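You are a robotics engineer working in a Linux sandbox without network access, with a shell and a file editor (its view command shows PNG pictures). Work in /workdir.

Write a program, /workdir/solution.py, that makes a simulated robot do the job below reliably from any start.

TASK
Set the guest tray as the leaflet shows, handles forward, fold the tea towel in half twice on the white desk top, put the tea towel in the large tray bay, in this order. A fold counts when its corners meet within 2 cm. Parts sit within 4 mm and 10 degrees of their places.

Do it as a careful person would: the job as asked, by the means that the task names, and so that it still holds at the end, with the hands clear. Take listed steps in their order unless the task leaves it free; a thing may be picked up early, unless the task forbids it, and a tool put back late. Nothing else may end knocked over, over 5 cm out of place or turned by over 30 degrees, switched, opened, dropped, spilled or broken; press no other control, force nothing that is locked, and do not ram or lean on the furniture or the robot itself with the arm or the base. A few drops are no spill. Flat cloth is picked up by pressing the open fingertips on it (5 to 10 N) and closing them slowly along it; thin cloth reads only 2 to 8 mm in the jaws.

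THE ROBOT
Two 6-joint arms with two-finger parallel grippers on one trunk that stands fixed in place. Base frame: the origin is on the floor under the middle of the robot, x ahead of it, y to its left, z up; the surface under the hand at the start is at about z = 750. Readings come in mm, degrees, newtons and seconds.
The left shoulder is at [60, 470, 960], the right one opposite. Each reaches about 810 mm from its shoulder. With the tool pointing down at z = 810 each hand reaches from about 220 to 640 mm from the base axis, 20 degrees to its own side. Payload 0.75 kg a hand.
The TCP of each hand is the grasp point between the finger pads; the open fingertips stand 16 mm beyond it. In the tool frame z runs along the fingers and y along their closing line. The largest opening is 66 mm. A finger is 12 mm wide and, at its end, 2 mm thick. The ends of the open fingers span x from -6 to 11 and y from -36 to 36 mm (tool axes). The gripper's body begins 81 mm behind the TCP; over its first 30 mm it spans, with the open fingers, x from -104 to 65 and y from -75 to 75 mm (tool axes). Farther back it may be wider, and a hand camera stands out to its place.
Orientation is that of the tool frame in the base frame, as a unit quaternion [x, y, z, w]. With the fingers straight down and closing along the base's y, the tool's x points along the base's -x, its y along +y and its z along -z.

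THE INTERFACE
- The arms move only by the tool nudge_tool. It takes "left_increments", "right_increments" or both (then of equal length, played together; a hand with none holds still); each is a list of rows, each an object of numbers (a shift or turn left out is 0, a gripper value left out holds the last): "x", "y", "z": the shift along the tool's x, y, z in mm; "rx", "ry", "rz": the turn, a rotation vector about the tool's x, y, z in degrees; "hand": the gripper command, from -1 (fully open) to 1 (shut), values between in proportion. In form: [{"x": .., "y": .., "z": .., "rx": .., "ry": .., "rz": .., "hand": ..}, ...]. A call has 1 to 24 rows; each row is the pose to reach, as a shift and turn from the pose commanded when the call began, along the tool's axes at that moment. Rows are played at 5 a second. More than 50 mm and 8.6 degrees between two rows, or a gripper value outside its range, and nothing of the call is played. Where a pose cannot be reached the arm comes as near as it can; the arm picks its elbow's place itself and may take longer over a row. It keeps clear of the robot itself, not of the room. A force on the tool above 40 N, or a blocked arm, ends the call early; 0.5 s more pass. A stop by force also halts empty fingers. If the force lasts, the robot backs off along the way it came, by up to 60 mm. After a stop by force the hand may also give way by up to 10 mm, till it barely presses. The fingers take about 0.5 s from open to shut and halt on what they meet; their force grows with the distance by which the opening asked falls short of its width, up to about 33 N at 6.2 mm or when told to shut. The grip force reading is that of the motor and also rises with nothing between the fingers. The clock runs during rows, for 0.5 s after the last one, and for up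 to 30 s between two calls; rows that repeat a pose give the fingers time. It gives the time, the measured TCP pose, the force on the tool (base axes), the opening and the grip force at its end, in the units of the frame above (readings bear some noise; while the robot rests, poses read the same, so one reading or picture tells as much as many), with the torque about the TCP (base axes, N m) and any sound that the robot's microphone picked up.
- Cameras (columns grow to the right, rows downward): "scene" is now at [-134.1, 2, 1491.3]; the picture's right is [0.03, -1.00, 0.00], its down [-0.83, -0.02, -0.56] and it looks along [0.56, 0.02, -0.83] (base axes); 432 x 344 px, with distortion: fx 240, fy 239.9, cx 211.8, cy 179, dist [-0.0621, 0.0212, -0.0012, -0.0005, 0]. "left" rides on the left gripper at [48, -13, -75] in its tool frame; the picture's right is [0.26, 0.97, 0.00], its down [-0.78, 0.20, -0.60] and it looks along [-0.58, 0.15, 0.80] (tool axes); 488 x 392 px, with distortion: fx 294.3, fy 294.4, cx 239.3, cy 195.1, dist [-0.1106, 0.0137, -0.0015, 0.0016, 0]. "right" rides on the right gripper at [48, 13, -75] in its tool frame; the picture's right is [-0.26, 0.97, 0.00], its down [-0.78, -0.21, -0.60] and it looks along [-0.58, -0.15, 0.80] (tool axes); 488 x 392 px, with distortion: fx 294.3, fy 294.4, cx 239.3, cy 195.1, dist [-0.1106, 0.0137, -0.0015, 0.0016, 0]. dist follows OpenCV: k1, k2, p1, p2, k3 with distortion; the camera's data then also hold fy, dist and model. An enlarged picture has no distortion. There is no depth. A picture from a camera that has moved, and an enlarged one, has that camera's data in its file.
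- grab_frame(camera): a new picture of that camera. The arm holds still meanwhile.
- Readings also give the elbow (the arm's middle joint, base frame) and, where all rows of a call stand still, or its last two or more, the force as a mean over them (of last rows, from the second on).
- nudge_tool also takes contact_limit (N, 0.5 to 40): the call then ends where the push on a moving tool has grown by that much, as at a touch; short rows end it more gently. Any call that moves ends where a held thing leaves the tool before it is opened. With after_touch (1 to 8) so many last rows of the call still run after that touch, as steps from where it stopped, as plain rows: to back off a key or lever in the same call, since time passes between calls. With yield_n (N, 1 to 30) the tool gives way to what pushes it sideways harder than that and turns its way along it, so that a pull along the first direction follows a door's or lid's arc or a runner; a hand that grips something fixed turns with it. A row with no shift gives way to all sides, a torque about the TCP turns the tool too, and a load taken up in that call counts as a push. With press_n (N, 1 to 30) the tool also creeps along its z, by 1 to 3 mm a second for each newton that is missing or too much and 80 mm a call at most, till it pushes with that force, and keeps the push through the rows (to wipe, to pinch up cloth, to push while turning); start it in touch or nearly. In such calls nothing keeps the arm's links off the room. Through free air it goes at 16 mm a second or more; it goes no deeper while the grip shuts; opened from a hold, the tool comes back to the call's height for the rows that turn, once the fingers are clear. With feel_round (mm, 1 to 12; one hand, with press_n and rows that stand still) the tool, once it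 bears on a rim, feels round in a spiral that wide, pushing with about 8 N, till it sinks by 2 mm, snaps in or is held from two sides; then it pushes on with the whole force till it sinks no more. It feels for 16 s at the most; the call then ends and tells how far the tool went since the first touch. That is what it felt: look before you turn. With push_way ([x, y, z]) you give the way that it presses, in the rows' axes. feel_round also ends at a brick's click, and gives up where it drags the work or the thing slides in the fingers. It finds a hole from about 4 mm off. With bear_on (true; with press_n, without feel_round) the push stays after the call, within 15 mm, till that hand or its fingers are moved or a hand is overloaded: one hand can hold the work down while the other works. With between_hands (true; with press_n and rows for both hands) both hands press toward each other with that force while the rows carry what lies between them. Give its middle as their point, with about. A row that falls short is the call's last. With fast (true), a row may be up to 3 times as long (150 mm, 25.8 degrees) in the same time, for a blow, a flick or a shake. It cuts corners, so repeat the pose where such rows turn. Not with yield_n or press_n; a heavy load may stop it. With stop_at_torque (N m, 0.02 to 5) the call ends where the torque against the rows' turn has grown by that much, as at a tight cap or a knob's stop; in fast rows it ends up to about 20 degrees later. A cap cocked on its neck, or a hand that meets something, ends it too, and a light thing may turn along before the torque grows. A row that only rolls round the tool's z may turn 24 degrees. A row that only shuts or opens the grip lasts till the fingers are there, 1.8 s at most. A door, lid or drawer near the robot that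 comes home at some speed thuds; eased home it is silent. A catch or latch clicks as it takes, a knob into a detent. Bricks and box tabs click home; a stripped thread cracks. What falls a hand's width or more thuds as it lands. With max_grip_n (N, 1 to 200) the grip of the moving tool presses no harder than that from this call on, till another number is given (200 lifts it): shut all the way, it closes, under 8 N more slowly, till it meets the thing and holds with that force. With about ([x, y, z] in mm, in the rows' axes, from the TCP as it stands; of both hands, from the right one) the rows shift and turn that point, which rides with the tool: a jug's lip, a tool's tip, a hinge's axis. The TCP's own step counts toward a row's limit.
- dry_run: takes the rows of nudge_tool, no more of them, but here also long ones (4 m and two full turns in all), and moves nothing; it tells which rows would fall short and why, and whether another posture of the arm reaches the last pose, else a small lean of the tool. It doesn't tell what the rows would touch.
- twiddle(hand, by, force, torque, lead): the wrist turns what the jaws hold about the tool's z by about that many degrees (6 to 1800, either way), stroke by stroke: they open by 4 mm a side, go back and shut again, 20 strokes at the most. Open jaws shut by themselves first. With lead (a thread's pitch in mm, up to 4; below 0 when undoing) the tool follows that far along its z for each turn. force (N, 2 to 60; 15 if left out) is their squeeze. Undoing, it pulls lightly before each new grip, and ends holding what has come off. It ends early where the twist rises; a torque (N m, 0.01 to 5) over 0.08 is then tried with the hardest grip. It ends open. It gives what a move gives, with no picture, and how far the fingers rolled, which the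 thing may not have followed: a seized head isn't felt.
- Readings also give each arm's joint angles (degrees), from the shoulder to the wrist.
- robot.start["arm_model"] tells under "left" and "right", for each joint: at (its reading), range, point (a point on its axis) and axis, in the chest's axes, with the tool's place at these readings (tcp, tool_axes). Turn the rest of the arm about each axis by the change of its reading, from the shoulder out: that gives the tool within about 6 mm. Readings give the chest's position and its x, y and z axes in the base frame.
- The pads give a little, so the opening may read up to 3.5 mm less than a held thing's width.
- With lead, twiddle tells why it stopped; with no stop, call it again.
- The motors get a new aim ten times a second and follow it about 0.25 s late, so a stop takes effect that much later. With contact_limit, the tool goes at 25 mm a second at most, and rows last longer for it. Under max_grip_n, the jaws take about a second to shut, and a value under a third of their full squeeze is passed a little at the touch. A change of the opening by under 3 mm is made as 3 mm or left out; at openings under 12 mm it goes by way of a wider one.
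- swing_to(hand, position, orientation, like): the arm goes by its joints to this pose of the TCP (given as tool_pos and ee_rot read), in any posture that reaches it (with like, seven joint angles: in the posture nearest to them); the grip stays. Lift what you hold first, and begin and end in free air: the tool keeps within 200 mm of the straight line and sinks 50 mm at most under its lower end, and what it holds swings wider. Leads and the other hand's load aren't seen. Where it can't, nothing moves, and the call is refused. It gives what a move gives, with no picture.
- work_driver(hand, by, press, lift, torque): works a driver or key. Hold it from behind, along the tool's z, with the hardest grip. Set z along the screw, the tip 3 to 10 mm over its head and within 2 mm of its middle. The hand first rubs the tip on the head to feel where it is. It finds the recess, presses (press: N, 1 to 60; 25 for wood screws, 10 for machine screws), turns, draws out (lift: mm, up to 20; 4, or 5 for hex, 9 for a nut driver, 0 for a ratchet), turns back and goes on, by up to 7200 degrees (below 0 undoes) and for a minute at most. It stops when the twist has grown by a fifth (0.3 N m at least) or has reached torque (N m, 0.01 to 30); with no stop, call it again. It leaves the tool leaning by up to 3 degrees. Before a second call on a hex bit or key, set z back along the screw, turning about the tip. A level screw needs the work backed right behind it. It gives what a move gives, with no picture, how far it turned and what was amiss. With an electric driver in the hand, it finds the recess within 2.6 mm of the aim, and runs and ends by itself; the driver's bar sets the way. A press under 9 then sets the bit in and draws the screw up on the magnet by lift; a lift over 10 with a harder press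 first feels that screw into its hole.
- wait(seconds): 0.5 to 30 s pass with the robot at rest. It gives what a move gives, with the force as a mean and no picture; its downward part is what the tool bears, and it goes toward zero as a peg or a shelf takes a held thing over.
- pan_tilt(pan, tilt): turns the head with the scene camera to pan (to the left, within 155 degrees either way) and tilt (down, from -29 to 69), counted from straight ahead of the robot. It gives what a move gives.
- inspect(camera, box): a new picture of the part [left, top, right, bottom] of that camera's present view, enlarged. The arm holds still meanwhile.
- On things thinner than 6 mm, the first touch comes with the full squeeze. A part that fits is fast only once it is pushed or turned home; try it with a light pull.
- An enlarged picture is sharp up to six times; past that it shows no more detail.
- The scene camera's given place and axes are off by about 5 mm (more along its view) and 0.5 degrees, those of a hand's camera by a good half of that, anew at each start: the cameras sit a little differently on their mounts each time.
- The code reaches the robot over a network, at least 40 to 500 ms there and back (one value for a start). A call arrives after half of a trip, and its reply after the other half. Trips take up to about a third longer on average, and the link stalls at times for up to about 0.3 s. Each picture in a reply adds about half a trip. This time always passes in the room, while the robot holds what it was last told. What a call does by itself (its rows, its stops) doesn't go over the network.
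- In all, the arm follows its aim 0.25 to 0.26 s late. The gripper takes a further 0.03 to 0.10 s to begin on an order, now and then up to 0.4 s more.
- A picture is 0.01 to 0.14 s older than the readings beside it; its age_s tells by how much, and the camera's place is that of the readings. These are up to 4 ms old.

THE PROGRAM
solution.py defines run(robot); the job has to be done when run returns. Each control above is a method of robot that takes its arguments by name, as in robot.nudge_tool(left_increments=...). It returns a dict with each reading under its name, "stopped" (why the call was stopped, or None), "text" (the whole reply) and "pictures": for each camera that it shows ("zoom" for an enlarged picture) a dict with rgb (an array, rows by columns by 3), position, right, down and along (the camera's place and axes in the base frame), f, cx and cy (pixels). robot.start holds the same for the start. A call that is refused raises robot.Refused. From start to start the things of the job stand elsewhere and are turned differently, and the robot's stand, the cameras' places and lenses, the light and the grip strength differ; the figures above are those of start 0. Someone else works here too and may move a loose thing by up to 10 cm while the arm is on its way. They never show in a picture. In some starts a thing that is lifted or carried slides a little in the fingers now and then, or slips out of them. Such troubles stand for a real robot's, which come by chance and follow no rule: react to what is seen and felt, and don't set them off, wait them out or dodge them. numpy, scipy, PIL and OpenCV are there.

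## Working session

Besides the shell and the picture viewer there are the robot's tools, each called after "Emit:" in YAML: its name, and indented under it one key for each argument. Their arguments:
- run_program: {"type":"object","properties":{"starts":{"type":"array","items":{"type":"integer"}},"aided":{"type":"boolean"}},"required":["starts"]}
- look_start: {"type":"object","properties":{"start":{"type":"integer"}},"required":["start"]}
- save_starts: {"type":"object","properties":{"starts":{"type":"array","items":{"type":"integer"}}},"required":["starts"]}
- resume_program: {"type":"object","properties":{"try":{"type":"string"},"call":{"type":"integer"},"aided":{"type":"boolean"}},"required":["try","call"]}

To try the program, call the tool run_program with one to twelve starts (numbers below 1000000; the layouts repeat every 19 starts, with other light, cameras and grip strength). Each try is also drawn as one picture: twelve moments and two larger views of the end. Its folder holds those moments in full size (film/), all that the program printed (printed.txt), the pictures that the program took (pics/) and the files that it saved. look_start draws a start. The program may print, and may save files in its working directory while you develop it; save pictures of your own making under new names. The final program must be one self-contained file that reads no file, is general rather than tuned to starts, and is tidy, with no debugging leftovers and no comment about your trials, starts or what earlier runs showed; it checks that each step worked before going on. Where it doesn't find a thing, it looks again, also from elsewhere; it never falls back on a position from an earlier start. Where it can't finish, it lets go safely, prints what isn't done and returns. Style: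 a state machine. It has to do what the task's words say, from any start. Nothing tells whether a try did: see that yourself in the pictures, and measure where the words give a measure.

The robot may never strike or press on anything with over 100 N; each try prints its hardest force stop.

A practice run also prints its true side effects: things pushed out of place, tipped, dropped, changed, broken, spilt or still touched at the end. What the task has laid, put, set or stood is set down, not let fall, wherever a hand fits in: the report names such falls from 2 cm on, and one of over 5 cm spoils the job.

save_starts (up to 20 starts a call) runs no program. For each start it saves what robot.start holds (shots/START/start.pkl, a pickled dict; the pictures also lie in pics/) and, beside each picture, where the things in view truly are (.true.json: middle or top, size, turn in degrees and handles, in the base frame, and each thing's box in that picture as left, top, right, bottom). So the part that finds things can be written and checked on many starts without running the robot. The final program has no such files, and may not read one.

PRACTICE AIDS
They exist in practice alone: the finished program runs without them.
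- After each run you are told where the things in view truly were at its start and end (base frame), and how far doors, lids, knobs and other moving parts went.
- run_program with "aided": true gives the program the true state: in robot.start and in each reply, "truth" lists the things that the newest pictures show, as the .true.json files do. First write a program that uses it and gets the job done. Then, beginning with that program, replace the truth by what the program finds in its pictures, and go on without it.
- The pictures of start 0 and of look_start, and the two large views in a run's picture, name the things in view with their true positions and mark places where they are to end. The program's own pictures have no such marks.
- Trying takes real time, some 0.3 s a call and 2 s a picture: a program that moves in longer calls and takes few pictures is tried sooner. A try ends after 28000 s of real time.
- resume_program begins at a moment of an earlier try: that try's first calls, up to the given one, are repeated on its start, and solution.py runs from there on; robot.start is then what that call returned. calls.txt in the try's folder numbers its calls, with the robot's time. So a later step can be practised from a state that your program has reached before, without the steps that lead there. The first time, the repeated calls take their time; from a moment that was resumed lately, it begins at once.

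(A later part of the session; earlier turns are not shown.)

```bash
cd /workdir && cat cl2.py cl5.py cl6.py e15.py
```

```text
import os
from scipy.interpolate import PchipInterpolator
NUMBER=int(os.getcwd().split('start')[-1]) if 'start' in os.getcwd() else 0
FLAT=np.array([1,1,0.]); OFFSET=np.zeros(3); TIPS=np.array([2.7,0,16])
def towel(robot,tag=''):
    for t in robot.truth:
        if t['name']=='tea towel':
            c=np.array(t['own_corners'],float); dbg('  towel',tag,len(LOG)-1,c.astype(int).tolist(),t['lies_open'],t['top_z'],'near',(c[1]-c[0]),'far',(c[2]-c[3])); return c
def snap(C,tag='',box=((220,100),(780,630),760)):
    C.pic=C.zoom(box_corners(*box)); return towel(C.robot,tag)+OFFSET
def away(C,tag='',**k):
    L=C.arms['left']; C.park(L); return snap(C,tag,**k)
def tips_pose(L,p,yaw,tilt=np.zeros(3),toward=None,elbow=34):
    toward=bearing(p-SHOULDER['left']) if toward is None else toward
    for l in range(0,60):
        R=turn(-l*heading(toward+90))@turn(np.cross(tilt,UP))@turn([0,0,yaw])@turn([0,180,0]); T=pose(p-R@TIPS,R)
        low=min((R@(x,y,0))[2] for x in(-4.5,4.8) for y in(-1,1)); T=raised(T,-low)
        q=L.solve(T)
        if q is not None and q[2]>elbow and q[1]<65.5:
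            if L.margin(T)<0: raise Trouble(f'limit {q}')
            return T
    raise Trouble('reach')
def tips(L): return apply(L.tool(),TIPS)
def yaw_of(L): return bearing(L.tool()[:3,1])-90
def pushway(L):
    t=L.tool(); J=np.array([apply(L.tool(L.q+.1*s),(0,0,16))-apply(t,(0,0,16)) for s in np.eye(6)])/.1
    give=J.T@(np.array([.15,.15,.125,.5,.5,.5])*J[:,2]); return (t[:3,:3].T@-unit(give)).tolist()
def flat_pose(L,g,yaw): return tips_pose(L,g,yaw,toward=yaw if abs(wrap(yaw-bearing(g-SHOULDER['left'])))<90 else yaw+180)
def pinch(C,g,yaw,w=24,N=7,z=DESK+1):
    L=C.arms['left']; g=np.array([g[0],g[1],z]); T=flat_pose(L,g,yaw)
    C.travel(L,raised(T,35)); L.jaws(w,w); L.line(raised(T,8)); L.line(raised(T,1.5),6); L.settle(apply(T,TIPS)+UP*1.5,TIPS,1.5,1)
    L.jaws(*[w]*8,press_n=N,push_way=pushway(L))
    L.jaws(*np.linspace(w,0,int(w/4)+1),0,0,press_n=N,push_way=pushway(L)); dbg('    closed',len(LOG)-1,'g',g,'yaw',round(yaw),'off',tips(L)-g,'open',L.opening); C.photo(L); L.last_way*=0
    return L.opening>.6
def carry(L,poses,speed=14):
    poses=[L.tool()]+list(poses); R0=poses[0][:3,:3]
    v=np.array([np.r_[apply(T,TIPS),turn_vector(T[:3,:3]@R0.T)] for T in poses]); d=np.r_[0,np.cumsum(np.linalg.norm(np.diff(v,axis=0),axis=1)+.01)]; f=PchipInterpolator(d/d[-1],v)
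    def at(t): x=f(t); R=turn(x[3:])@R0; return pose(x[:3]-R@TIPS,R)
    r=L.follow(at,speed); dbg('    led',tips(L),r and r[:60],'open',L.opening); return r
def arch(L,t,H,yaw1,tilt=np.zeros(3)):
    g,yaw0=tips(L),yaw_of(L); yaw1=yaw0+wrap(yaw1-yaw0)
    return [tips_pose(L,g+(t-g)*s+UP*H*h,yaw0+(yaw1-yaw0)*s,tilt*s) for s,h in ((.25,.57),(.5,1),(.75,.6),(1,0))]
def setup(robot):
    C=Cell(robot); L,R=C.arms['left'],C.arms['right']; W=C.world
    C.park(L); C.park(R)
    if not os.environ.get('MOCK'): C.find_rings(); C.find_leaflet(); C.calibrate(L); C.park(L)
    return C
def wedge(C,near,reach=25):
    pts,rgb,sh=C.pic.plan(752,near-reach-60,near+reach+60,1.5); f=np.log((rgb[...,1]+3)/(rgb[...,2]+3)); lo=np.percentile(f[sh],15)
    f=np.clip((f-lo-.075)/.03,-1,1)*sh; sq=square_of_shifts(54,1.5).reshape(73,73,2)[...,::-1]; best=(-1,)
    for b in range(0,360,4):
        a1,a2=sq@heading(b-45)[:2],sq@heading(b+45)[:2]; m=np.minimum(a1,a2); k=np.clip(m/1.5,-1,1)*(abs(m)<9)*(np.maximum(a1,a2)<45); k=np.where(k>0,k/k[k>0].sum(),k/-k[k<0].sum())/2
        r=cv2.filter2D(f.astype(np.float32),-1,k)*(np.linalg.norm((pts-near)[...,:2],axis=-1)<reach)
        if r.max()>best[0]: best=r.max(),pts.reshape(-1,3)[r.argmax()],b
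    C.score=best[0]; return best[1:]
def begin(robot):
    C=setup(robot); c=snap(C,'begin'); OFFSET[:]=np.median([wedge(C,p)[0]-p for p in c if p[0]>270],0)*FLAT; dbg('offset',OFFSET); return C,c+OFFSET
def axes(c): return unit((c[2]+c[3]-c[0]-c[1])*FLAT),unit((c[0]+c[3]-c[1]-c[2])*FLAT)
def hand_yaw(closing,like): return like+(closing-90-like+90)%180-90

BOX=((220,100),(780,630),850)

def lift(L,h):
    T=raised(L.tool(),h); carry(L,[T if L.margin(T)>8 else tips_pose(L,tips(L)+UP*h,yaw_of(L))],10)
def mid_fold(C,c,H,beyond,shift):
    L=C.arms['left']; u,v=axes(c); pinch(C,(c[1]+c[2])/2+8*v,bearing(u),24); c=snap(C); along=(tips(L)-(c[1]+c[2])/2)@u
    carry(L,arch(L,(c[0]+c[3])/2*FLAT+beyond*v+(shift+along)*u+UP*(DESK+8),H,bearing(u))); comb(C,v,11); return away(C,'MID')
def comb(C,out,z,far=30,w=12,tilt=np.zeros(3)):
    L=C.arms['left']; C.photo(L); L.jaws(w,w); p=tips(L)*FLAT
    carry(L,[tips_pose(L,p+s*far*out+UP*(DESK+z+h),yaw_of(L),tilt) for s,h in ((.4,0),(1,3))],6); lift(L,30); C.photo(L)
def iron(C,p,yaw):
    L=C.arms['left']; L.jaws(0,0); T=tips_pose(L,p*FLAT+UP*(DESK+4),yaw); carry(L,[tips_pose(L,p*FLAT+UP*(DESK+40),yaw)]); carry(L,[T],6); L.jaws(*[0]*10,press_n=4,push_way=pushway(L)); C.photo(L); L.last_way*=0; lift(L,35); C.photo(L)
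def flap(C,c,far,hl,edge,pitch,z,ironed,FH=110,short=8):
    L=C.arms['left']; i,j=(2,3) if far>0 else (1,0); w=hl+2
    for attempt in range(3):
        p,b=wedge(C,c[i]); dbg('   wedge',p-c[i],b,C.score); u=unit((c[3]-c[0])*FLAT); out=heading(bearing(u)+90-40*far*(1-edge)); yaw0=hand_yaw(b-45*far*edge,-30*far)
        C.travel(L,raised(flat_pose(L,p+10*heading(b)+22*heading(yaw0+180),yaw0),55)); L.jaws(40,40); C.pic=C.photo(L); p2,b2=wedge(C,p,12); dbg('   hand',p2-c[i],b2,C.score)
        if C.score>.7: p,b=p2,b2
        way=b-45*far*edge; yaw0=hand_yaw(way,yaw0)
        if pinch(C,p+(hl-w/2)*heading(way)+edge*10*heading(way+90*far),yaw0,w):
            c=snap(C); t=c[j]*FLAT-short*out-edge*10*far*u+UP*(DESK+z); tilt=pitch*np.cross(u,UP)
            if not carry(L,arch(L,t,FH,hand_yaw(bearing(out),yaw0),tilt)): break
        L.jaws(w,w); lift(L,30); c=away(C,'MISS'); hl+=2; w+=2
    snap(C); comb(C,out,11,tilt=tilt); c=away(C,'FLAP')
    if ironed: iron(C,c[i]-4*out,hand_yaw(bearing(out),yaw0)); c=away(C,'FLAP')
    return c
def second(C,c,w2,pitch,shallow,offset=3):
    L=C.arms['left']; u=unit((c[3]-c[0])*FLAT); v=np.cross(UP,u); yaw=bearing(u)-90; g=(c[0]+c[3])/2*FLAT-74*v+offset*u
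    pinch(C,g,yaw,w2,z=DESK+3); snap(C); carry(L,[tips_pose(L,g+UP*(DESK+110),yaw),tips_pose(L,g+UP*(DESK+240),yaw)],10); snap(C,'hang',BOX)
    tray=C.tray() if C.leaflet is not None else pose((530,30,755)); way=-tray[:3,1]; end=apply(tray,(-RINGS_TO_BAY+10,180,0))*FLAT; yaw=bearing(way)+90; length=216-w2/2
    P=lambda s,h,l:tips_pose(L,end-s*way+UP*(DESK+9+h),yaw,-way*pitch*l)
    carry(L,[P(length+shallow,length+25,.3)],10); snap(C,'turned',BOX)
    carry(L,[P(length+shallow-25,length+2,.3),P(length-45,length-42,.5)],10); snap(C,'touched',BOX); carry(L,[P(length/2,length/2-8,.8),P(35,22,1),P(0,0,1)],10); snap(C,'laid',BOX); C.photo(L)
    grip=tips(L); L.jaws(10,20,20); L.line(L.tool()@pose((0,0,-45)),8); C.photo(L); return away(C,'SECOND'),grip,way,yaw,tray
def to_bay(C,grip,way,yaw,tray,inset,w,H):
    L=C.arms['left']; box=((220,-150),(620,460),800); pinch(C,grip-inset*way,yaw,w,z=DESK+6); g=tips(L)*FLAT; snap(C,'held',box)
    end=apply(tray,(-RINGS_TO_BAY,-90,0))*FLAT; P=lambda p,h:tips_pose(L,p+UP*(DESK+h),yaw,toward=bearing(way))
    carry(L,[P(g+8*way,28),P(g+40*way,H),P((g+end)/2,H)],8); snap(C,'half',box); carry(L,[P(end-50*way,H-5),P(end,17)],8); snap(C,'in',box)
    L.jaws(10,20,20); L.line(L.tool()@pose((0,0,-45)),8); C.photo(L); return away(C,'BAY',box=box)
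if os.environ.get('MOCK'):
    STATE=[np.array([[315,513,752],[301,219,751],[718,202,754],[727,500,752.]])]
    def towel(robot,tag=''):
        c=STATE[0]
        if tag=='MID': c[1],c[2]=(420,320,751),(560,310,751)
        if tag=='FLAP': i=2 if c[2,1]<400 else 1; c[i]=c[3 if i==2 else 0]
        return c.copy()
    def wedge(C,p,r=0): C.score=1; return p,56 if p[0]>480 else 100
def pinch2(C,g,yaw,w,tilt,N=7,z=DESK+3):
    L=C.arms['left']; g=np.array([g[0],g[1],z]); T=tips_pose(L,g,yaw,tilt,toward=yaw if abs(wrap(yaw-bearing(g-SHOULDER['left'])))<90 else yaw+180)
    C.travel(L,raised(T,35)); L.jaws(w,w); L.line(raised(T,8)); L.line(raised(T,1.5),6); L.settle(apply(T,TIPS)+UP*1.5,TIPS,1.5,1)
    L.jaws(*[w]*8,press_n=N,push_way=pushway(L)); dbg('    pressed',tips(L)-g,'roll',np.degrees(L.tool()[2,1]),'wanted',np.degrees(T[2,1]))
    L.jaws(*np.linspace(w,0,int(w/4)+1),0,0,press_n=N,push_way=pushway(L)); dbg('    closed',len(LOG)-1,'g',g,'yaw',round(yaw),'off',tips(L)-g,'open',L.opening); C.photo(L); L.last_way*=0
    return L.opening>.6
def roll_over(C,aim,n,R,H,delta,yaw1,b_apex,c):
    L=C.arms['left']; g=tips(L); yaw0=yaw_of(L); yaw1=yaw0+wrap(yaw1-yaw0)
    def path(t):
        K=t*FLAT+UP*DESK-R*n; b0=(g-K)@n; e=(g-K)*FLAT-b0*n; r=R+delta
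        return [tips_pose(L,K+b*n+h*UP+s*e,yaw1+(yaw0-yaw1)*s) for b,h,s in ((b0+.5*(b_apex-b0),.57*H+4,.75),(b_apex,H+6,.5),(r*.574,r*.819+4,.28),(r*.883,r*.47+4,.1),(R,t[2]-DESK,0))]
    if carry(L,path(aim(c))[:2]): return False
    if carry(L,path(aim(snap(C,'apex')))[2:]): return False
    snap(C,'down'); return True
def mid2(C,c,H,delta,shift):
    L=C.arms['left']; u,v=axes(c); pinch(C,(c[1]+c[2])/2+8*v,bearing(u),24); c=snap(C); along=(tips(L)-(c[1]+c[2])/2)@u
    roll_over(C,lambda c:(c[0]+c[3])/2*FLAT-20*v+(shift+along)*u+UP*(DESK+8),v,128,H,delta,bearing(u),0,c); comb(C,v,11); return away(C,'MID')
def flap4(C,c,far,H,delta,aim_uv,z=20,hl=22):
    L=C.arms['left']; i,j=(2,3) if far>0 else (1,0); w=hl+2; u=unit((c[3]-c[0])*FLAT); v=np.cross(UP,u)
    for attempt in range(3):
        p,b=wedge(C,c[i]); dbg('   wedge',p-c[i],b,C.score); yaw0=hand_yaw(b,-30*far)
        C.travel(L,raised(flat_pose(L,p+10*heading(b)+22*heading(yaw0+180),yaw0),55)); L.jaws(40,40); C.pic=C.photo(L); p2,b2=wedge(C,p,12); dbg('   hand',p2-c[i],b2,C.score)
        if C.score>.7: p,b=p2,b2
        yaw0=hand_yaw(b,yaw0); out=heading(bearing(v)-40*far); yaw1=yaw0+wrap(bearing(out)-b)
        if pinch(C,p+(hl-w/2)*heading(b),yaw0,w) and roll_over(C,lambda c:c[j]*FLAT+aim_uv[0]*far*u+aim_uv[1]*v+UP*(DESK+z),v,132,H,delta,yaw1,35,snap(C)): break
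        L.jaws(w,w); lift(L,30); c=away(C,'MISS'); hl+=2; w+=2
    comb(C,out,11); return away(C,'FLAP')
def direct3(C,c,d,w,outside,roll,pitch,z,K,high=220):
    L=C.arms['left']; u,v=strip_axes(c); p=(c[0]+c[1])/2*FLAT; p=p+min((c[0]-p)@u,(c[1]-p)@u)*u; yaw=bearing(u)-90
    for attempt in range(2):
        pinch2(C,p+(w/2-outside)*u-d*v,yaw,w,roll*u); g=tips(L)*FLAT; snap(C)
        if L.opening>.6 and not carry(L,[tips_pose(L,g+UP*(DESK+60)+8*u,yaw),tips_pose(L,g+UP*(DESK+high)+25*u,yaw)],10): break
        L.jaws(w,w); lift(L,30); c=away(C,'MISS'); w+=6
    c=snap(C,'hang',BOX); short=w-outside-6
    def aim(c):
        F=(c[2]+c[3])/2*FLAT; a=unit(F-tips(L)*FLAT-d*v) if np.linalg.norm(F-tips(L)*FLAT)>170 else aim.a; aim.a=a
        return F-d*np.cross(UP,a)-short*a+UP*(DESK+z),a
    aim.a=u; t,a=aim(c); yaw=bearing(a)-90; g=tips(L); P=lambda p,s=1:tips_pose(L,p,yaw,-a*pitch*s)
    carry(L,[P(g+(t-g)*.55+UP*12,.6)],10); c=snap(C,'half',BOX); t,a=aim(c); carry(L,[P(t,1)],10); snap(C,'laid',BOX); C.photo(L); t=t*FLAT+UP*DESK
    if K==1: L.jaws(12,12); carry(L,[P(t+8*a+UP*(z+8)),P(t+25*a+UP*(z+16)),P(t+55*a+UP*(z+8))],5)
    if K in(2,3): L.jaws(12,12); carry(L,[P(t+15*a+UP*12),P(t+50*a+UP*12)],5)
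    if K==4: L.jaws(6,6); carry(L,[P(t+25*a+UP*(z+10)),P(t+60*a+UP*(z+15))],25)
    if K==5: L.jaws(12,12); carry(L,[P(t+30*a+UP*(z-4)),P(t+55*a+UP*(z-4))],5)
    lift(L,30); C.photo(L); c=away(C,'SECOND')
    if K==3:
        L.jaws(0,0); Q=lambda s,h:tips_pose(L,t+s*a+UP*h,yaw,a*20)
        C.travel(L,Q(-40,50)); carry(L,[Q(-35,13)],8); C.photo(L); carry(L,[Q(-15,11),Q(0,12),Q(15,20),Q(45,26)],5); lift(L,20); C.photo(L); c=away(C,'SECOND')
    return c,a
def drag(C,c,a,w,H):
    L=C.arms['left']; box=((220,-150),(620,620),800); tray=C.tray() if C.leaflet is not None else pose((530,30,755)); way=-tray[:3,1]
    mid=(c[2]+c[3])/2*FLAT-74*np.cross(UP,a); crease=mid-208*a
    pts=mid-np.outer(np.arange(120,260),a)+UP*(DESK+5); rgb=sample(C.pic.rgb,C.pic.pixels(pts[:,None]+np.outer(np.arange(-30,31,5),np.cross(UP,a)))).mean(1); f=np.log(rgb[:,1]/rgb[:,2])
    if not os.environ.get('MOCK'): k=np.nonzero(f>f[-10:].mean()+.07)[0].max(); crease=pts[k]*FLAT; dbg('   crease at',120+k)
    yaw=bearing(a)-90; pinch2(C,crease+(w/2-3)*a,yaw,w,a*4,z=DESK+7); g=tips(L)*FLAT; snap(C,'held',box)
    end=apply(tray,(-RINGS_TO_BAY,-90,0))*FLAT; rim=apply(tray,(-RINGS_TO_BAY-15,190,0))*FLAT; last=bearing(-way)-90
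    P=lambda p,h,s:tips_pose(L,p+UP*(DESK+h),yaw+(last-yaw)*s,toward=bearing(way) if s==1 else None)
    carry(L,[P(g-15*a+5*way,25,.05),P(np.array([rim[0]-15,.7*g[1]+.3*rim[1],0]),30,.45),P(rim,H,.9)],8); snap(C,'rim',box)
    carry(L,[P((rim+end)/2,H,1),P(end-50*way,H-5,1),P(end,17,1)],8); snap(C,'in',box)
    L.jaws(10,20,20); L.line(L.tool()@pose((0,0,-45)),8); C.photo(L); return away(C,'BAY',box=box)
def release(C,out,mode,low,back=25,reach=25,w=50):
    L=C.arms['left']; t=tips(L)*FLAT+UP*DESK; yaw=yaw_of(L); C.photo(L)
    if mode==0: L.jaws(16,32,32); lift(L,35); C.photo(L); return
    if mode==1: L.jaws(16,w,w,w)
    if mode==2: L.jaws(16,32,32); lift(L,30); L.jaws(0,0); w=0
    def Q(s,h):
        T=tips_pose(L,t+(s+w/2)*out+UP*h,yaw,out*(20 if mode==2 else 8)); side=-np.sign(T[:3,1]@out)
        tip=apply(T,[(x,side*w/2,16) for x in(-1.8,7.5)]); return pose(T[:3,3]+(t+s*out-tip.mean(0))*FLAT+UP*(DESK+h-tip[:,2].min()),T[:3,:3])
    carry(L,[Q(-back,low+22),Q(-back,low+2)] if mode==2 or back>30 else [Q(-back,low+1)],7); C.photo(L)
    carry(L,[Q(-back/2,low),Q(0,low+1),Q(reach*.5,low+8),Q(reach+5,low+16),Q(reach+10,low+45)],6); C.photo(L)
def over(C,aim,H,yaw1,c):
    L=C.arms['left']; path=arch(L,aim(c),H,yaw1)
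    if carry(L,path[:2]): return False
    c2=snap(C,'apex'); path[2][:3,3]+=(aim(c2)-aim(c))*.5
    if carry(L,[path[2],tips_pose(L,aim(c2),yaw1)]): return False
    snap(C,'down'); return True
def mid3(C,c,H,beyond,shift,mode):
    L=C.arms['left']; u,v=axes(c); pinch(C,(c[1]+c[2])/2+8*v,bearing(u),24); c=snap(C); along=(tips(L)-(c[1]+c[2])/2)@u
    roll_over(C,lambda c:(c[0]+c[3])/2*FLAT+beyond*v+(shift+along)*u+UP*(DESK+10),v,128,H,-10,bearing(u),0,c); release(C,v,mode,7); return away(C,'MID')
def flap5(C,c,far,H,delta,aim_uv,mode,z=18,hl=22):
    L=C.arms['left']; i,j=(2,3) if far>0 else (1,0); w=hl+2; u=unit((c[3]-c[0])*FLAT); v=np.cross(UP,u)
    for attempt in range(3):
        p,b=wedge(C,c[i]); dbg('   wedge',p-c[i],b,C.score); yaw0=hand_yaw(b,-30*far)
        C.travel(L,raised(flat_pose(L,p+10*heading(b)+22*heading(yaw0+180),yaw0),55)); L.jaws(40,40); C.pic=C.photo(L); p2,b2=wedge(C,p,12); dbg('   hand',p2-c[i],b2,C.score)
        if C.score>.7: p,b=p2,b2
        yaw0=hand_yaw(b,yaw0); out=heading(bearing(v)-40*far); yaw1=yaw0+wrap(bearing(out)-b)
        if pinch(C,p+(hl-w/2)*heading(b),yaw0,w) and roll_over(C,lambda c:c[j]*FLAT+aim_uv[0]*far*u+aim_uv[1]*v+UP*(DESK+z),v,132,H,delta,yaw1,35,snap(C)): break
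        L.jaws(w,w); lift(L,30); c=away(C,'MISS'); hl+=2; w+=2
    release(C,out,mode,7); return away(C,'FLAP')
def direct4(C,c,d,w,outside,z,mode,back,high=220):
    L=C.arms['left']; u,v=strip_axes(c); p=(c[0]+c[1])/2*FLAT; p=p+min((c[0]-p)@u,(c[1]-p)@u)*u; yaw=bearing(u)-90
    for attempt in range(2):
        pinch2(C,p+(w/2-outside)*u-d*v,yaw,w,0*u); g=tips(L)*FLAT; snap(C)
        if L.opening>.6 and not carry(L,[tips_pose(L,g+UP*(DESK+60)+8*u,yaw),tips_pose(L,g+UP*(DESK+high)+25*u,yaw)],10): break
        L.jaws(w,w); lift(L,30); c=away(C,'MISS'); w+=6
    c=snap(C,'hang',BOX); short=w-outside-4
    def aim(c):
        F=(c[2]+c[3])/2*FLAT; a=unit(F-tips(L)*FLAT-d*v) if np.linalg.norm(F-tips(L)*FLAT)>170 else aim.a; aim.a=a
        return F-d*np.cross(UP,a)-short*a+UP*(DESK+z),a
    aim.a=u; t,a=aim(c); yaw=bearing(a)-90; g=tips(L); P=lambda p:tips_pose(L,p,yaw)
    carry(L,[P(g+(t-g)*.55+UP*12)],10); c=snap(C,'half',BOX); t,a=aim(c); carry(L,[P(t)],10); snap(C,'laid')
    release(C,a,mode,11,back,40,66); return away(C,'SECOND'),a
STARTS=[203,222,241,260,207,226,245,264,208,227,246,265]
def main(robot):
    k=STARTS.index(NUMBER); C,c=begin(robot); L=C.arms['left']
    S=[(44,2,18,1,33),(44,2,18,2,40),(40,0,18,1,45),(48,2,18,2,45),(44,-2,18,1,33),(40,2,18,2,40)][k%6]
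    V=[(0,0),(0,1),(1,0),(1,1)][k%4]+[(170,-12,130,-5),(150,-12,130,-5),(150,-5,150,-12)][k//4]
    dbg('VARIANT',*V,'/',*S); c=mid3(C,c,158,-15,-6,V[0])
    c=flap5(C,c,1,*V[2:4],(-10,-12),V[1]); c=flap5(C,c,-1,*V[4:],(-6,-10),V[1])
    c,a=direct4(C,c,72,*S)
if os.environ.get('MOCK'):
    STATE=[np.array([[302,592,752],[281,298,751],[697,271,754],[713,568,752.]])]; N=[0]
    def towel(robot,tag=''):
        c=STATE[0]
        if tag=='MID': c[1],c[2]=(440,400,751),(560,390,751)
        if tag=='FLAP': i=2 if c[2,1]<400 else 1; c[i]=c[3 if i==2 else 0]
        if tag=='hang': c[2:,0]=590
        return c.copy()
    def wedge(C,p,r=0): C.score=1; return p,(50 if p[0]>480 else 112)
```

```bash
cd /workdir && cat src/b_vision.py
```

```text
# ---------------------------------------------------------------- pictures

class Picture:
    """An image with its lens; `camera` is the best known pose of the camera that took it."""

    def __init__(self, name, data, arm=None):
        self.name = name
        self.rgb = cv2.GaussianBlur(data["rgb"].astype(np.float32), (0, 0), 0.7)
        self.light = cv2.GaussianBlur(self.rgb.mean(2), (0, 0), 4) + 15
        self.clear = np.ones(self.light.shape, np.float32)
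        u, _, v = np.linalg.svd(np.array([data["right"], data["down"], data["along"]], float).T)
        self.given = self.camera = pose(data["position"], u @ v)
        self.focal = np.array([data["f"], data.get("fy", data["f"])])
        self.centre = np.array([data["cx"], data["cy"]])
        self.distortion = np.array(data.get("dist", np.zeros(5)), float)
        if arm:
            self.q, self.opening = arm.q, arm.opening
            self.given = inverse(chain(name, arm.q)[0]) @ self.given

    def project(self, points):
        """Pixels of points that are given in the camera's frame."""
        depth = np.maximum(points[..., 2], 1.0)
        x, y = points[..., 0] / depth, points[..., 1] / depth
        r = np.minimum(x * x + y * y, 2.5)
        k1, k2, p1, p2, k3 = self.distortion
        gain = 1 + r * (k1 + r * (k2 + r * k3))
        bent = x * gain + 2 * p1 * x * y + p2 * (r + 2 * x * x), y * gain + p1 * (r + 2 * y * y) + 2 * p2 * x * y
        return np.stack(bent, -1) * self.focal + self.centre

    def pixels(self, points):
        return self.project(apply(inverse(self.camera), points))

    def shows(self, pixels):
        return sample(self.clear, pixels) > 0.99

    def plan(self, z, low, high, step):
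        """The picture laid on the level z: grid points, their colours, and which of them it shows."""
        x, y = np.meshgrid(*(np.arange(a, b, step) for a, b in zip(low[:2], high[:2])), indexing="ij")
        points = np.stack([x, y, np.full_like(x, z, float)], -1)
        pixels = self.pixels(points)
        return points, sample(self.rgb, pixels), self.shows(pixels)


def sample(image, pixels):
    flat = pixels.reshape(-1, 2).astype(np.float32)
    padded = np.vstack([flat, np.zeros((1024 - len(flat) % 1024, 2), np.float32)]).reshape(-1, 1024, 2)
    values = cv2.remap(image, padded, None, cv2.INTER_LINEAR, borderMode=cv2.BORDER_CONSTANT)
    return values.reshape(-1, *image.shape[2:])[:len(flat)].reshape(pixels.shape[:-1] + image.shape[2:])


def tint(rgb, colour):
    """How strongly pixels have one of the four colours: about 0 for none, 1 for fully."""
    r, g, b = np.moveaxis(rgb, -1, 0)
    excess = {"red": r - np.maximum(g, b) - abs(g - b), "yellow": np.minimum(r, g) - b - abs(r - g),
              "green": g - np.maximum(r, b), "blue": b - np.maximum(r, g)}[colour]
    return np.clip(excess / (r + g + b + 20) / 0.16 - 0.25, 0, 1)


# ------------------------------------------------------------------ things

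COLOURS = ("red", "yellow", "green", "blue")
HUES = {"red": (1, -.5, -.5), "yellow": (.5, .5, -1), "green": (-.6, 1, -.4), "blue": (-.7, -.3, 1),
        "grey": (1 / 3, 1 / 3, 1 / 3), "band": (-.7, .4, -.4), "ridge": (0, 0, 0)}
SIZES = {"ring": (8.4, 31.1, 31.1), "holder": (40.0, 24.0, 29.7), "cup": (60.0, 21.4, 29.0)}  # height, radii
CUP_SEAT = 4.0
# Circles that show as edges: radius, height, how the wall must face the camera, contrast, its sign.
CIRCLES = {
    "ring": [(31.1, 8.4, (-1, -.03), "own", -1), (31.1, 0, (.05, 1), "own", -1),
             (26.6, 0, (-1, -.05), "own", 1), (26.6, 6.6, (.05, .7), "own", 1)],
    "holder": [(29.7, 40, (-2, -.02), "own", -1), (29.7, 40, (.15, 2), "grey", -1),
               (26.4, 40, (-2, 2), "grey", 1), (24.0, 0, (.02, 2), "own", -1)],
    "cup": [(28.8, 60, (-2, 2), "ridge", 1),
            (24.8, 26.6, (.2, 2), "band", 1), (23.8, 19.2, (.2, 2), "band", -1)],
}
HANDLE = np.array([(34, 35.5), (38, 35.5), (42, 35), (46, 32.5), (47.7, 28), (47.2, 23), (45, 19), (41, 17)])
# A finger's corners in the tool frame, y counted from its inner face; and pairs of them that bound it in view.
FINGER = np.array([(7.18, 0, 16), (-1.77, -.06, 15.86), (-14.23, 3.32, -20), (7.88, 2.46, 16.19),
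                   (14.44, 14.99, -15), (-28, 7, -60), (22, 33, -60), (22, 0, -60)], float)
FINGER_EDGES = ((0, 1), (1, 2), (3, 4))


class Thing:
    """A ring, holder or cup; `slots` are its foot's place and its tilt in the filter."""

    def __init__(self, kind, colour, slots):
        self.kind, self.colour, self.slots = kind, colour, slots
        self.height, self.foot_radius, self.top_radius = SIZES[kind]
        self.found = False
        self.squash = np.zeros(3)  # how far, and along which line, a grip presses the rim oval
        self.handle_votes = np.zeros(180)

    def __str__(self):
        return f"{self.colour} {self.kind}"

    def handle(self):
        """Bearing of the handle, by the votes of the pictures so far."""
        votes = np.convolve(np.tile(self.handle_votes, 3), np.ones(3), "same")[180:360]
        near = np.argmax(votes) + np.arange(-6, 7)
        weights = np.maximum(votes[near % 180] - votes.max() / 3, 0) + 1e-9
        return wrap(2 * near @ weights / weights.sum())


class Edges:
    """Points on a body's visible edges: where they should show, and where they are found."""

    def __init__(self, picture, body, view, points, along, outward, contrasts, signs):
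        pixels = picture.project(apply(view, points))
        tangents = unit(picture.project(apply(view, points + .1 * along)) - pixels)
        normals = tangents[:, ::-1] * [1, -1]
        normals *= np.sign(((picture.project(apply(view, points + .1 * outward)) - pixels) * normals).sum(1))[:, None]
        keep = apply(view, points)[:, 2] > 20
        keep &= (pixels > 4).all(1) & (pixels < np.array(picture.light.shape[::-1]) - 5).all(1)
        if body:
            keep &= picture.shows(pixels)
        self.picture, self.body = picture, body
        self.points, self.pixels, self.normals = points[keep], pixels[keep], normals[keep]
        self.ridge = (np.array(contrasts) == "ridge")[keep]
        self.hues = (np.array([HUES[name] for name in contrasts]).reshape(-1, 3) * np.c_[signs])[keep]
        self.gap = np.where(self.ridge, max(1.6, picture.focal[0] / np.linalg.norm(view[:3, 3])), 1.0)[:, None]

    def response(self, pixels):
        """How well the picture has these edges at the given pixels (..., n, 2)."""
        outside, middle, inside = (sample(self.picture.rgb, pixels + k * self.gap * self.normals) for k in (1, 0, -1))
        ridge = (2 * middle - outside - inside).min(-1)
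        strength = np.where(self.ridge, ridge, ((outside - inside) * self.hues).sum(-1))
        return strength / np.maximum(sample(self.picture.light, pixels), 15) * (outside.any(-1) & inside.any(-1))

    def scores(self, shifts):
        return np.tanh(self.response(self.pixels + shifts[:, None]) / .25).sum(1)

    def search(self, reach):
        """Find each edge within `reach` pixels across it."""
        offsets = np.arange(-reach, reach + .01, .5)
        found = self.response(self.pixels + offsets[:, None, None] * self.normals)
        peak = (found[1:-1] >= found[:-2]) & (found[1:-1] >= found[2:])
        best = np.argmax(found[1:-1] * peak * np.exp(-.5 * (offsets[1:-1, None] / reach) ** 2), 0)
        each = np.arange(len(best))
        before, top, after = (found[best + k, each] for k in range(3))
        self.offsets = offsets[best + 1] + np.clip(.25 * (before - after) / np.minimum(before - 2 * top + after, -1e-6), -1, 1)
        self.found = self.pixels + self.offsets[:, None] * self.normals
        self.weights = np.where(peak[best, each] & (top > .04), np.minimum(top / .15, 1), 0)

    def support(self):
        return np.mean((self.weights > 0) & (abs(self.offsets) < 1.2))


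def square_of_shifts(reach, step):
    line = np.arange(-reach, reach + .1, step)
    return np.stack(np.meshgrid(line, line), -1).reshape(-1, 2)


# ------------------------------------------------------------------- world

ARM_SPREAD = [3] * 6 + [.1] * 4 + [6] * 3 + [.7] * 3
MOUNT_SPREAD = [2.5, 2.5, 5, .3, .3, .3]
SCENE_SPREAD = [5, 5, 10, .5, .5, .5]
JITTER_SPREAD = [.3, .3, .3, .08, .08, .08]


class World:
    """One Kalman filter over the errors of arms and cameras and the places of all things."""

    def __init__(self):
        self.spread = np.zeros(0)
        self.jitter = self.claim(JITTER_SPREAD)
        self.mount = {"scene": self.claim(SCENE_SPREAD), **{side: self.claim(MOUNT_SPREAD) for side in SIDES}}
        self.arm = {side: self.claim(ARM_SPREAD) for side in SIDES}
        self.rings, self.holders, self.cups = (
            [Thing(kind, colour if kind != "cup" else "white", self.claim([30] * 5)) for colour in COLOURS]
            for kind in ("ring", "holder", "cup"))
        self.things = self.rings + self.holders + self.cups
        self.x, self.covariance = np.zeros(len(self.spread)), np.diag(self.spread ** 2)

    def claim(self, spread):
        self.spread = np.r_[self.spread, spread]
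        return np.arange(len(self.spread) - len(spread), len(self.spread))

    def reset(self, slots, value, spread):
        self.x[slots] = value
        self.covariance[slots] = self.covariance[:, slots] = 0
        self.covariance[slots, slots] = np.square(spread)

    def put(self, thing, foot, across, height, tilt=0.0, lean=(0, 0)):
        """Start a thing afresh at `foot`, doubting its place, height and tilt by so much."""
        self.reset(thing.slots, np.r_[foot, lean], [across, across, height, tilt + .02, tilt + .02])
        thing.found, thing.squash = True, np.zeros(3)

    def expect(self, thing, stand, across, height, tilt):
        """Start a thing afresh where it should now be, its handle along the x of `stand`."""
        lean = turn_vector(spun(stand, -bearing(stand[:3, 0])))[:2]
        self.put(thing, stand[:3, 3], across, height, tilt, lean)
        thing.handle_votes[:] = 3.0 * (np.arange(180) == round(bearing(stand[:3, 0]) / 2) % 180)

    def loosen(self, thing, across, height, tilt):
        self.covariance[thing.slots, thing.slots] += np.square([across, across, height, tilt, tilt])

    def jog(self, things, shift):
        """Allow that these things have slid together, by about `shift` mm."""
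        middle, ways = np.mean([self.foot(thing) for thing in things], 0), np.zeros((len(self.x), 3))
        for thing in things:
            ways[thing.slots[:2]] = np.c_[np.eye(2), np.cross(UP, self.foot(thing) - middle)[:2] / 250]
        self.covariance += shift ** 2 * ways @ ways.T

    def cup_in(self, holder):
        """The cup that sits in a holder, if one does."""
        for cup in self.cups:
            off = self.top(cup) - self.foot(holder) - (CUP_SEAT + cup.height) * UP
            if cup.found and holder.found and np.linalg.norm(off[:2]) < 8 and off[2] < 5:
                return cup
        return None

    def stand(self, thing):
        """Pose of a thing's foot, with x toward its handle."""
        return spun(self.pose(thing), thing.handle())

    def pose(self, thing, x=None):
        return small_pose(np.r_[(self.x if x is None else x)[thing.slots], 0])

    def foot(self, thing):
        return self.x[thing.slots[:3]].copy()

    def top(self, thing):
        return apply(self.pose(thing), thing.height * UP)

    def frames(self, picture, x):
        """Poses of the tool that bears the camera (if any) and of the camera."""
        mounted = picture.given @ small_pose(x[self.mount[picture.name]])
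        if picture.name == "scene":
            return None, mounted @ small_pose(x[self.jitter] / 8)
        tool = true_pose(picture.name, picture.q, x[self.arm[picture.name]]) @ small_pose(x[self.jitter])
        return tool, tool @ mounted

    def aim(self, picture):
        """Give a picture the present estimate of its camera, and blank out the fingers in it."""
        tool, picture.camera = self.frames(picture, self.x)
        if tool is not None:
            mask = np.zeros(picture.light.shape, np.uint8)
            for side in (1, -1):
                corners = (FINGER + [0, picture.opening / 2, 0]) * [1, side, 1]
                outline = np.vstack([corners + (corners[0] - corners) * t for t in (0, .3, .6)])
                cv2.fillConvexPoly(mask, cv2.convexHull(picture.pixels(apply(tool, outline)).astype(np.int32)), 1)
            picture.clear = 1 - cv2.dilate(mask, np.ones((11, 11), np.uint8)).astype(np.float32)

    def overlaps(self, points, eye, thing, behind=False):
        """Which points the thing hides from the eye (with `behind`, also those that it backs)."""
        levels = np.linspace(0, 1, 7)
        centres = apply(self.pose(thing), np.outer(levels * thing.height, UP))
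        share = (centres[:, 2] - points[..., 2:]) / (eye[2] - points[..., 2:])
        crossing = points[..., None, :2] + share[..., None] * (eye - points)[..., None, :2]
        radii = thing.foot_radius + (thing.top_radius - thing.foot_radius) * levels + 1.5
        return ((np.linalg.norm(crossing - centres[:, :2], axis=-1) < radii) & (behind | (share > 0))).any(-1)

    def hidden(self, points, eye, but):
        hidden = np.zeros(points.shape[:-1], bool)
        for other in self.holders + self.cups:
            if other.found and other is not but:
                hidden |= self.overlaps(points, eye, other)
        return hidden

    def edges(self, picture, thing, x, frames, count=48):
        """The edges of a thing (of the fingers, for None) as they should show with the estimate x."""
        tool, camera = frames
        parts = []
        if thing is None:
            view = inverse(camera) @ tool
            for side in (1, -1):
                corners = (FINGER + [0, picture.opening / 2, 0]) * [1, side, 1]
                for a, b in FINGER_EDGES:
                    parts += [(point, corners[b] - corners[a], point - corners[:5].mean(0), "grey", 1)
                              for point in np.linspace(corners[a], corners[b], 8)[1:-1]]
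        else:
            body = self.pose(thing, x)
            view, outward = inverse(camera) @ body, heading((np.arange(count) + .5) * 360 / count)
            walls = outward - UP * (thing.top_radius - thing.foot_radius) / thing.height * .8
            dent = np.outer(outward @ unit(thing.squash), thing.squash) / thing.top_radius
            for radius, height, (least, most), contrast, sign in CIRCLES[thing.kind]:
                points = radius * (outward - dent) + height * UP
                facing = (unit(inverse(view)[:3, 3] - points) * walls).sum(1)
                seen = (least < facing) & (facing < most) & ~self.hidden(apply(body, points), camera[:3, 3], thing)
                parts += [(point, (-out[1], out[0], 0), out, thing.colour if contrast == "own" else contrast, sign)
                          for point, out in zip(points[seen], outward[seen])]
        vectors = (np.array([part[k] for part in parts], float).reshape(-1, 3) for k in range(3))
        return Edges(picture, thing, view, *vectors, [part[3] for part in parts], [part[4] for part in parts])

    def misfit(self, picture, edges, x):
        tool, camera = self.frames(picture, x)
        view = inverse(camera)
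        points = np.vstack([apply(view @ (self.pose(e.body, x) if e.body else tool), e.points) for e in edges])
        return ((picture.project(points) - np.vstack([e.found for e in edges]))
                * np.vstack([e.normals for e in edges])).sum(1)

    def fit(self, picture, bodies, x, reaches):
        """Fit the estimate to the edges in a picture; gives it, its information, and the last edges."""
        prior = information = np.linalg.inv(self.covariance)
        for reach in reaches:
            frames = self.frames(picture, x)
            edges = [e for e in (self.edges(picture, body, x, frames) for body in bodies) if len(e.points) >= 12]
            if not edges:
                break
            for e in edges:
                e.search(reach if e.body else min(reach, 3))
            slots = np.concatenate([self.jitter, self.mount[picture.name], self.arm.get(picture.name, []),
                                    *(e.body.slots for e in edges if e.body)]).astype(int)
            misfit = self.misfit(picture, edges, x)
            slopes = np.zeros((len(misfit), len(x)))
            for slot in slots:
                slopes[:, slot] = (self.misfit(picture, edges, x + .01 * (np.arange(len(x)) == slot)) - misfit) / .01
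            trust, step = np.concatenate([e.weights for e in edges]) ** 2, np.zeros(len(x))
            for _ in range(4):
                weights = trust / (1 + ((misfit + slopes @ step) / (reach / 4)) ** 2)
                information = prior + slopes.T @ (slopes * weights[:, None])
                step = np.linalg.solve(information, prior @ (self.x - x) - slopes.T @ (weights * misfit))
            x = x + step
        return x, information, edges

    def swivel(self, picture, things, reach):
        """A first estimate for a picture whose camera may look `reach` pixels aside."""
        shifts, best = square_of_shifts(reach, 2), (-1, self.x)
        tool, camera = self.frames(picture, self.x)
        for roll in (-5, 0, 5) if reach > 20 else (0,):
            rolled = camera @ pose(rotation=turn([0, 0, roll]))
            scores = sum(self.edges(picture, thing, self.x, (tool, rolled), 20).scores(shifts) for thing in things)
            if scores.max() > best[0]:
                across, down = np.degrees(shifts[np.argmax(scores)] / picture.focal / 1.1)
                change = rolled @ pose(rotation=turn([down, -across, 0])) @ inverse(camera)
                local, x = inverse(tool) @ change @ tool, self.x.copy()
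                x[self.jitter] = np.r_[local[:3, 3], turn_vector(local)]
                best = scores.max(), x
        return best[1]

    def seat_camera(self, pictures):
        """Find how a hand's camera sits on its mount, from the fingers in some of its pictures."""
        shifts, scores = np.mgrid[-9:9:.7, -9:9:.7, -17:17:1.].reshape(3, -1).T, 0
        for picture in pictures:
            tool, camera = frames = self.frames(picture, self.x)
            edges = self.edges(picture, None, self.x, frames)
            pixels = picture.project(apply(inverse(camera) @ tool, edges.points) - shifts[:, None])
            scores += np.tanh(edges.response(pixels) / .25).sum(1)
        self.reset(self.mount[pictures[0].name][:3], shifts[np.argmax(scores)], [.6, .6, 1])

    def slide(self, picture, thing, reach):
        """Shift a thing on its level to where the picture shows it best; gives that fit, 0 to 1."""
        edges = self.edges(picture, thing, self.x, self.frames(picture, self.x), 32)
        if len(edges.points) < 10:
            return 0.0
        top = self.top(thing)
        slopes = picture.pixels(top + np.eye(3)[:2]) - picture.pixels(top)
        shifts = square_of_shifts(reach, max(reach / 24, 1 / abs(slopes).max()))
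        best = shifts[np.argmax(edges.scores(shifts @ slopes))]
        self.x[thing.slots[:2]] += best
        fits = np.tanh(edges.response(edges.pixels + best @ slopes) / .25)
        return min(fits[kind].mean() for kind in (edges.ridge, ~edges.ridge) if kind.any())

    def track(self, picture, thing, reach):
        """Bring the estimate of a thing that may have shifted by `reach` mm near to what a picture shows."""
        self.slide(picture, thing, reach)
        self.x[thing.slots] = self.fit(picture, [thing], self.x, (12, 8, 5))[0][thing.slots]

    def learn(self, picture, things=None, doubt=0):
        """Update the filter with a picture; gives the things that it confirms, and those that it misses."""
        things = [thing for thing in things or self.things if thing.found]
        self.reset(self.jitter, 0, JITTER_SPREAD)
        self.aim(picture)
        on_hand = picture.name in SIDES
        fingers = [None] if on_hand and picture.opening > 64 else []
        x = self.swivel(picture, things, doubt) if doubt and on_hand else self.x
        x, _, edges = self.fit(picture, things + fingers, x, (12, 9, 6, 4, 3, 2)[on_hand:] if doubt else (6, 4, 2))
        missed = [e.body for e in edges if e.body and e.support() < 0.5]
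        seen = [e.body for e in edges if e.body and e.body not in missed]
        if seen:
            self.x, information, _ = self.fit(picture, seen + fingers, x, (2,))
            self.covariance = np.linalg.inv(information)
            self.aim(picture)
        for thing in seen:
            if thing.kind == "holder":
                self.vote_on_handle(picture, thing)
        return seen, missed

    def vote_on_handle(self, picture, holder):
        loops = heading(np.arange(0, 360, 2))[:, None] * HANDLE[:, :1] + UP * HANDLE[:, 1:]
        points, eye = apply(self.pose(holder), loops), picture.camera[:3, 3]
        pixels = picture.pixels(points)
        telling = picture.shows(pixels) & ~self.hidden(points, eye, holder)
        for same_colour in (holder, self.rings[self.holders.index(holder)]):
            telling &= ~self.overlaps(points, eye, same_colour, True)
        votes = ((tint(sample(picture.rgb, pixels), holder.colour) - .25) * telling).sum(1)
        if telling[(np.argmax(votes) + np.arange(-6, 7)) % 180].any(1).all():
            holder.handle_votes += votes

    def candidates(self, picture, thing, low, high, level, count):
        """Likely feet of things like this one within a box, by matching their top from above."""
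        points, rgb, shown = picture.plan(level + thing.height, low, high, 1.5)
        radius = np.linalg.norm(square_of_shifts(39, 1.5), axis=1).reshape(53, 53)

        def band(inner, outer):
            inside = (inner <= radius) & (radius < outer)
            return inside / inside.sum()

        if thing.kind == "cup":
            feature = np.log(rgb.min(-1) + 20)
            feature = np.clip(feature - cv2.GaussianBlur(feature, (0, 0), 1.5), -.02, .06) * shown
            kernel = band(27.6, 29.6) - band(24, 26.5)
        elif thing.kind == "holder":
            feature, kernel = tint(rgb, thing.colour), band(0, 29) - band(31, 37)
        else:
            feature, kernel = tint(rgb, thing.colour), band(26.5, 31) - band(0, 22)
        match = cv2.filter2D(feature, -1, kernel, borderType=cv2.BORDER_CONSTANT)
        peaks = (match >= cv2.dilate(match, np.ones((15, 15), np.uint8))) & (match > 0) & shown
        return (points[peaks] - thing.height * UP)[np.argsort(-match[peaks])[:count]]

    def spot(self, picture, thing, low, high, level, height_doubt):
        """Look for a thing within a box of a picture; says whether it is there."""
        self.aim(picture)
        others = [other for other in self.things
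                  if other.found and other is not thing and (other.kind == "ring") == (thing.kind == "ring")]
        feet = [foot for foot in self.candidates(picture, thing, low, high, level, 10 if thing.kind == "cup" else 3)
                if not any(9 * (other.kind != thing.kind) <= np.linalg.norm((foot - self.foot(other))[:2]) < 45
                           for other in others)]
        for leans in (np.zeros((1, 3)), 10 * heading(np.arange(0, 360, 45)))[:1 if thing.kind == "ring" else 2]:
            rated = [(0.0, None)]
            for foot, lean in ((foot, lean) for foot in feet for lean in leans):
                self.put(thing, foot + thing.height * (UP - turn(lean)[:, 2]), 8, height_doubt, 0, lean[:2])
                rated.append((self.slide(picture, thing, 6 + np.linalg.norm(lean)), self.x[thing.slots]))
            score, place = max(rated, key=lambda pair: pair[0])
            if score > 0.3:
                self.put(thing, place[:3], 20, height_doubt, 4 * leans.any(), place[3:])
                thing.handle_votes[:] = 0
                return True
        thing.found = False
        return False
```

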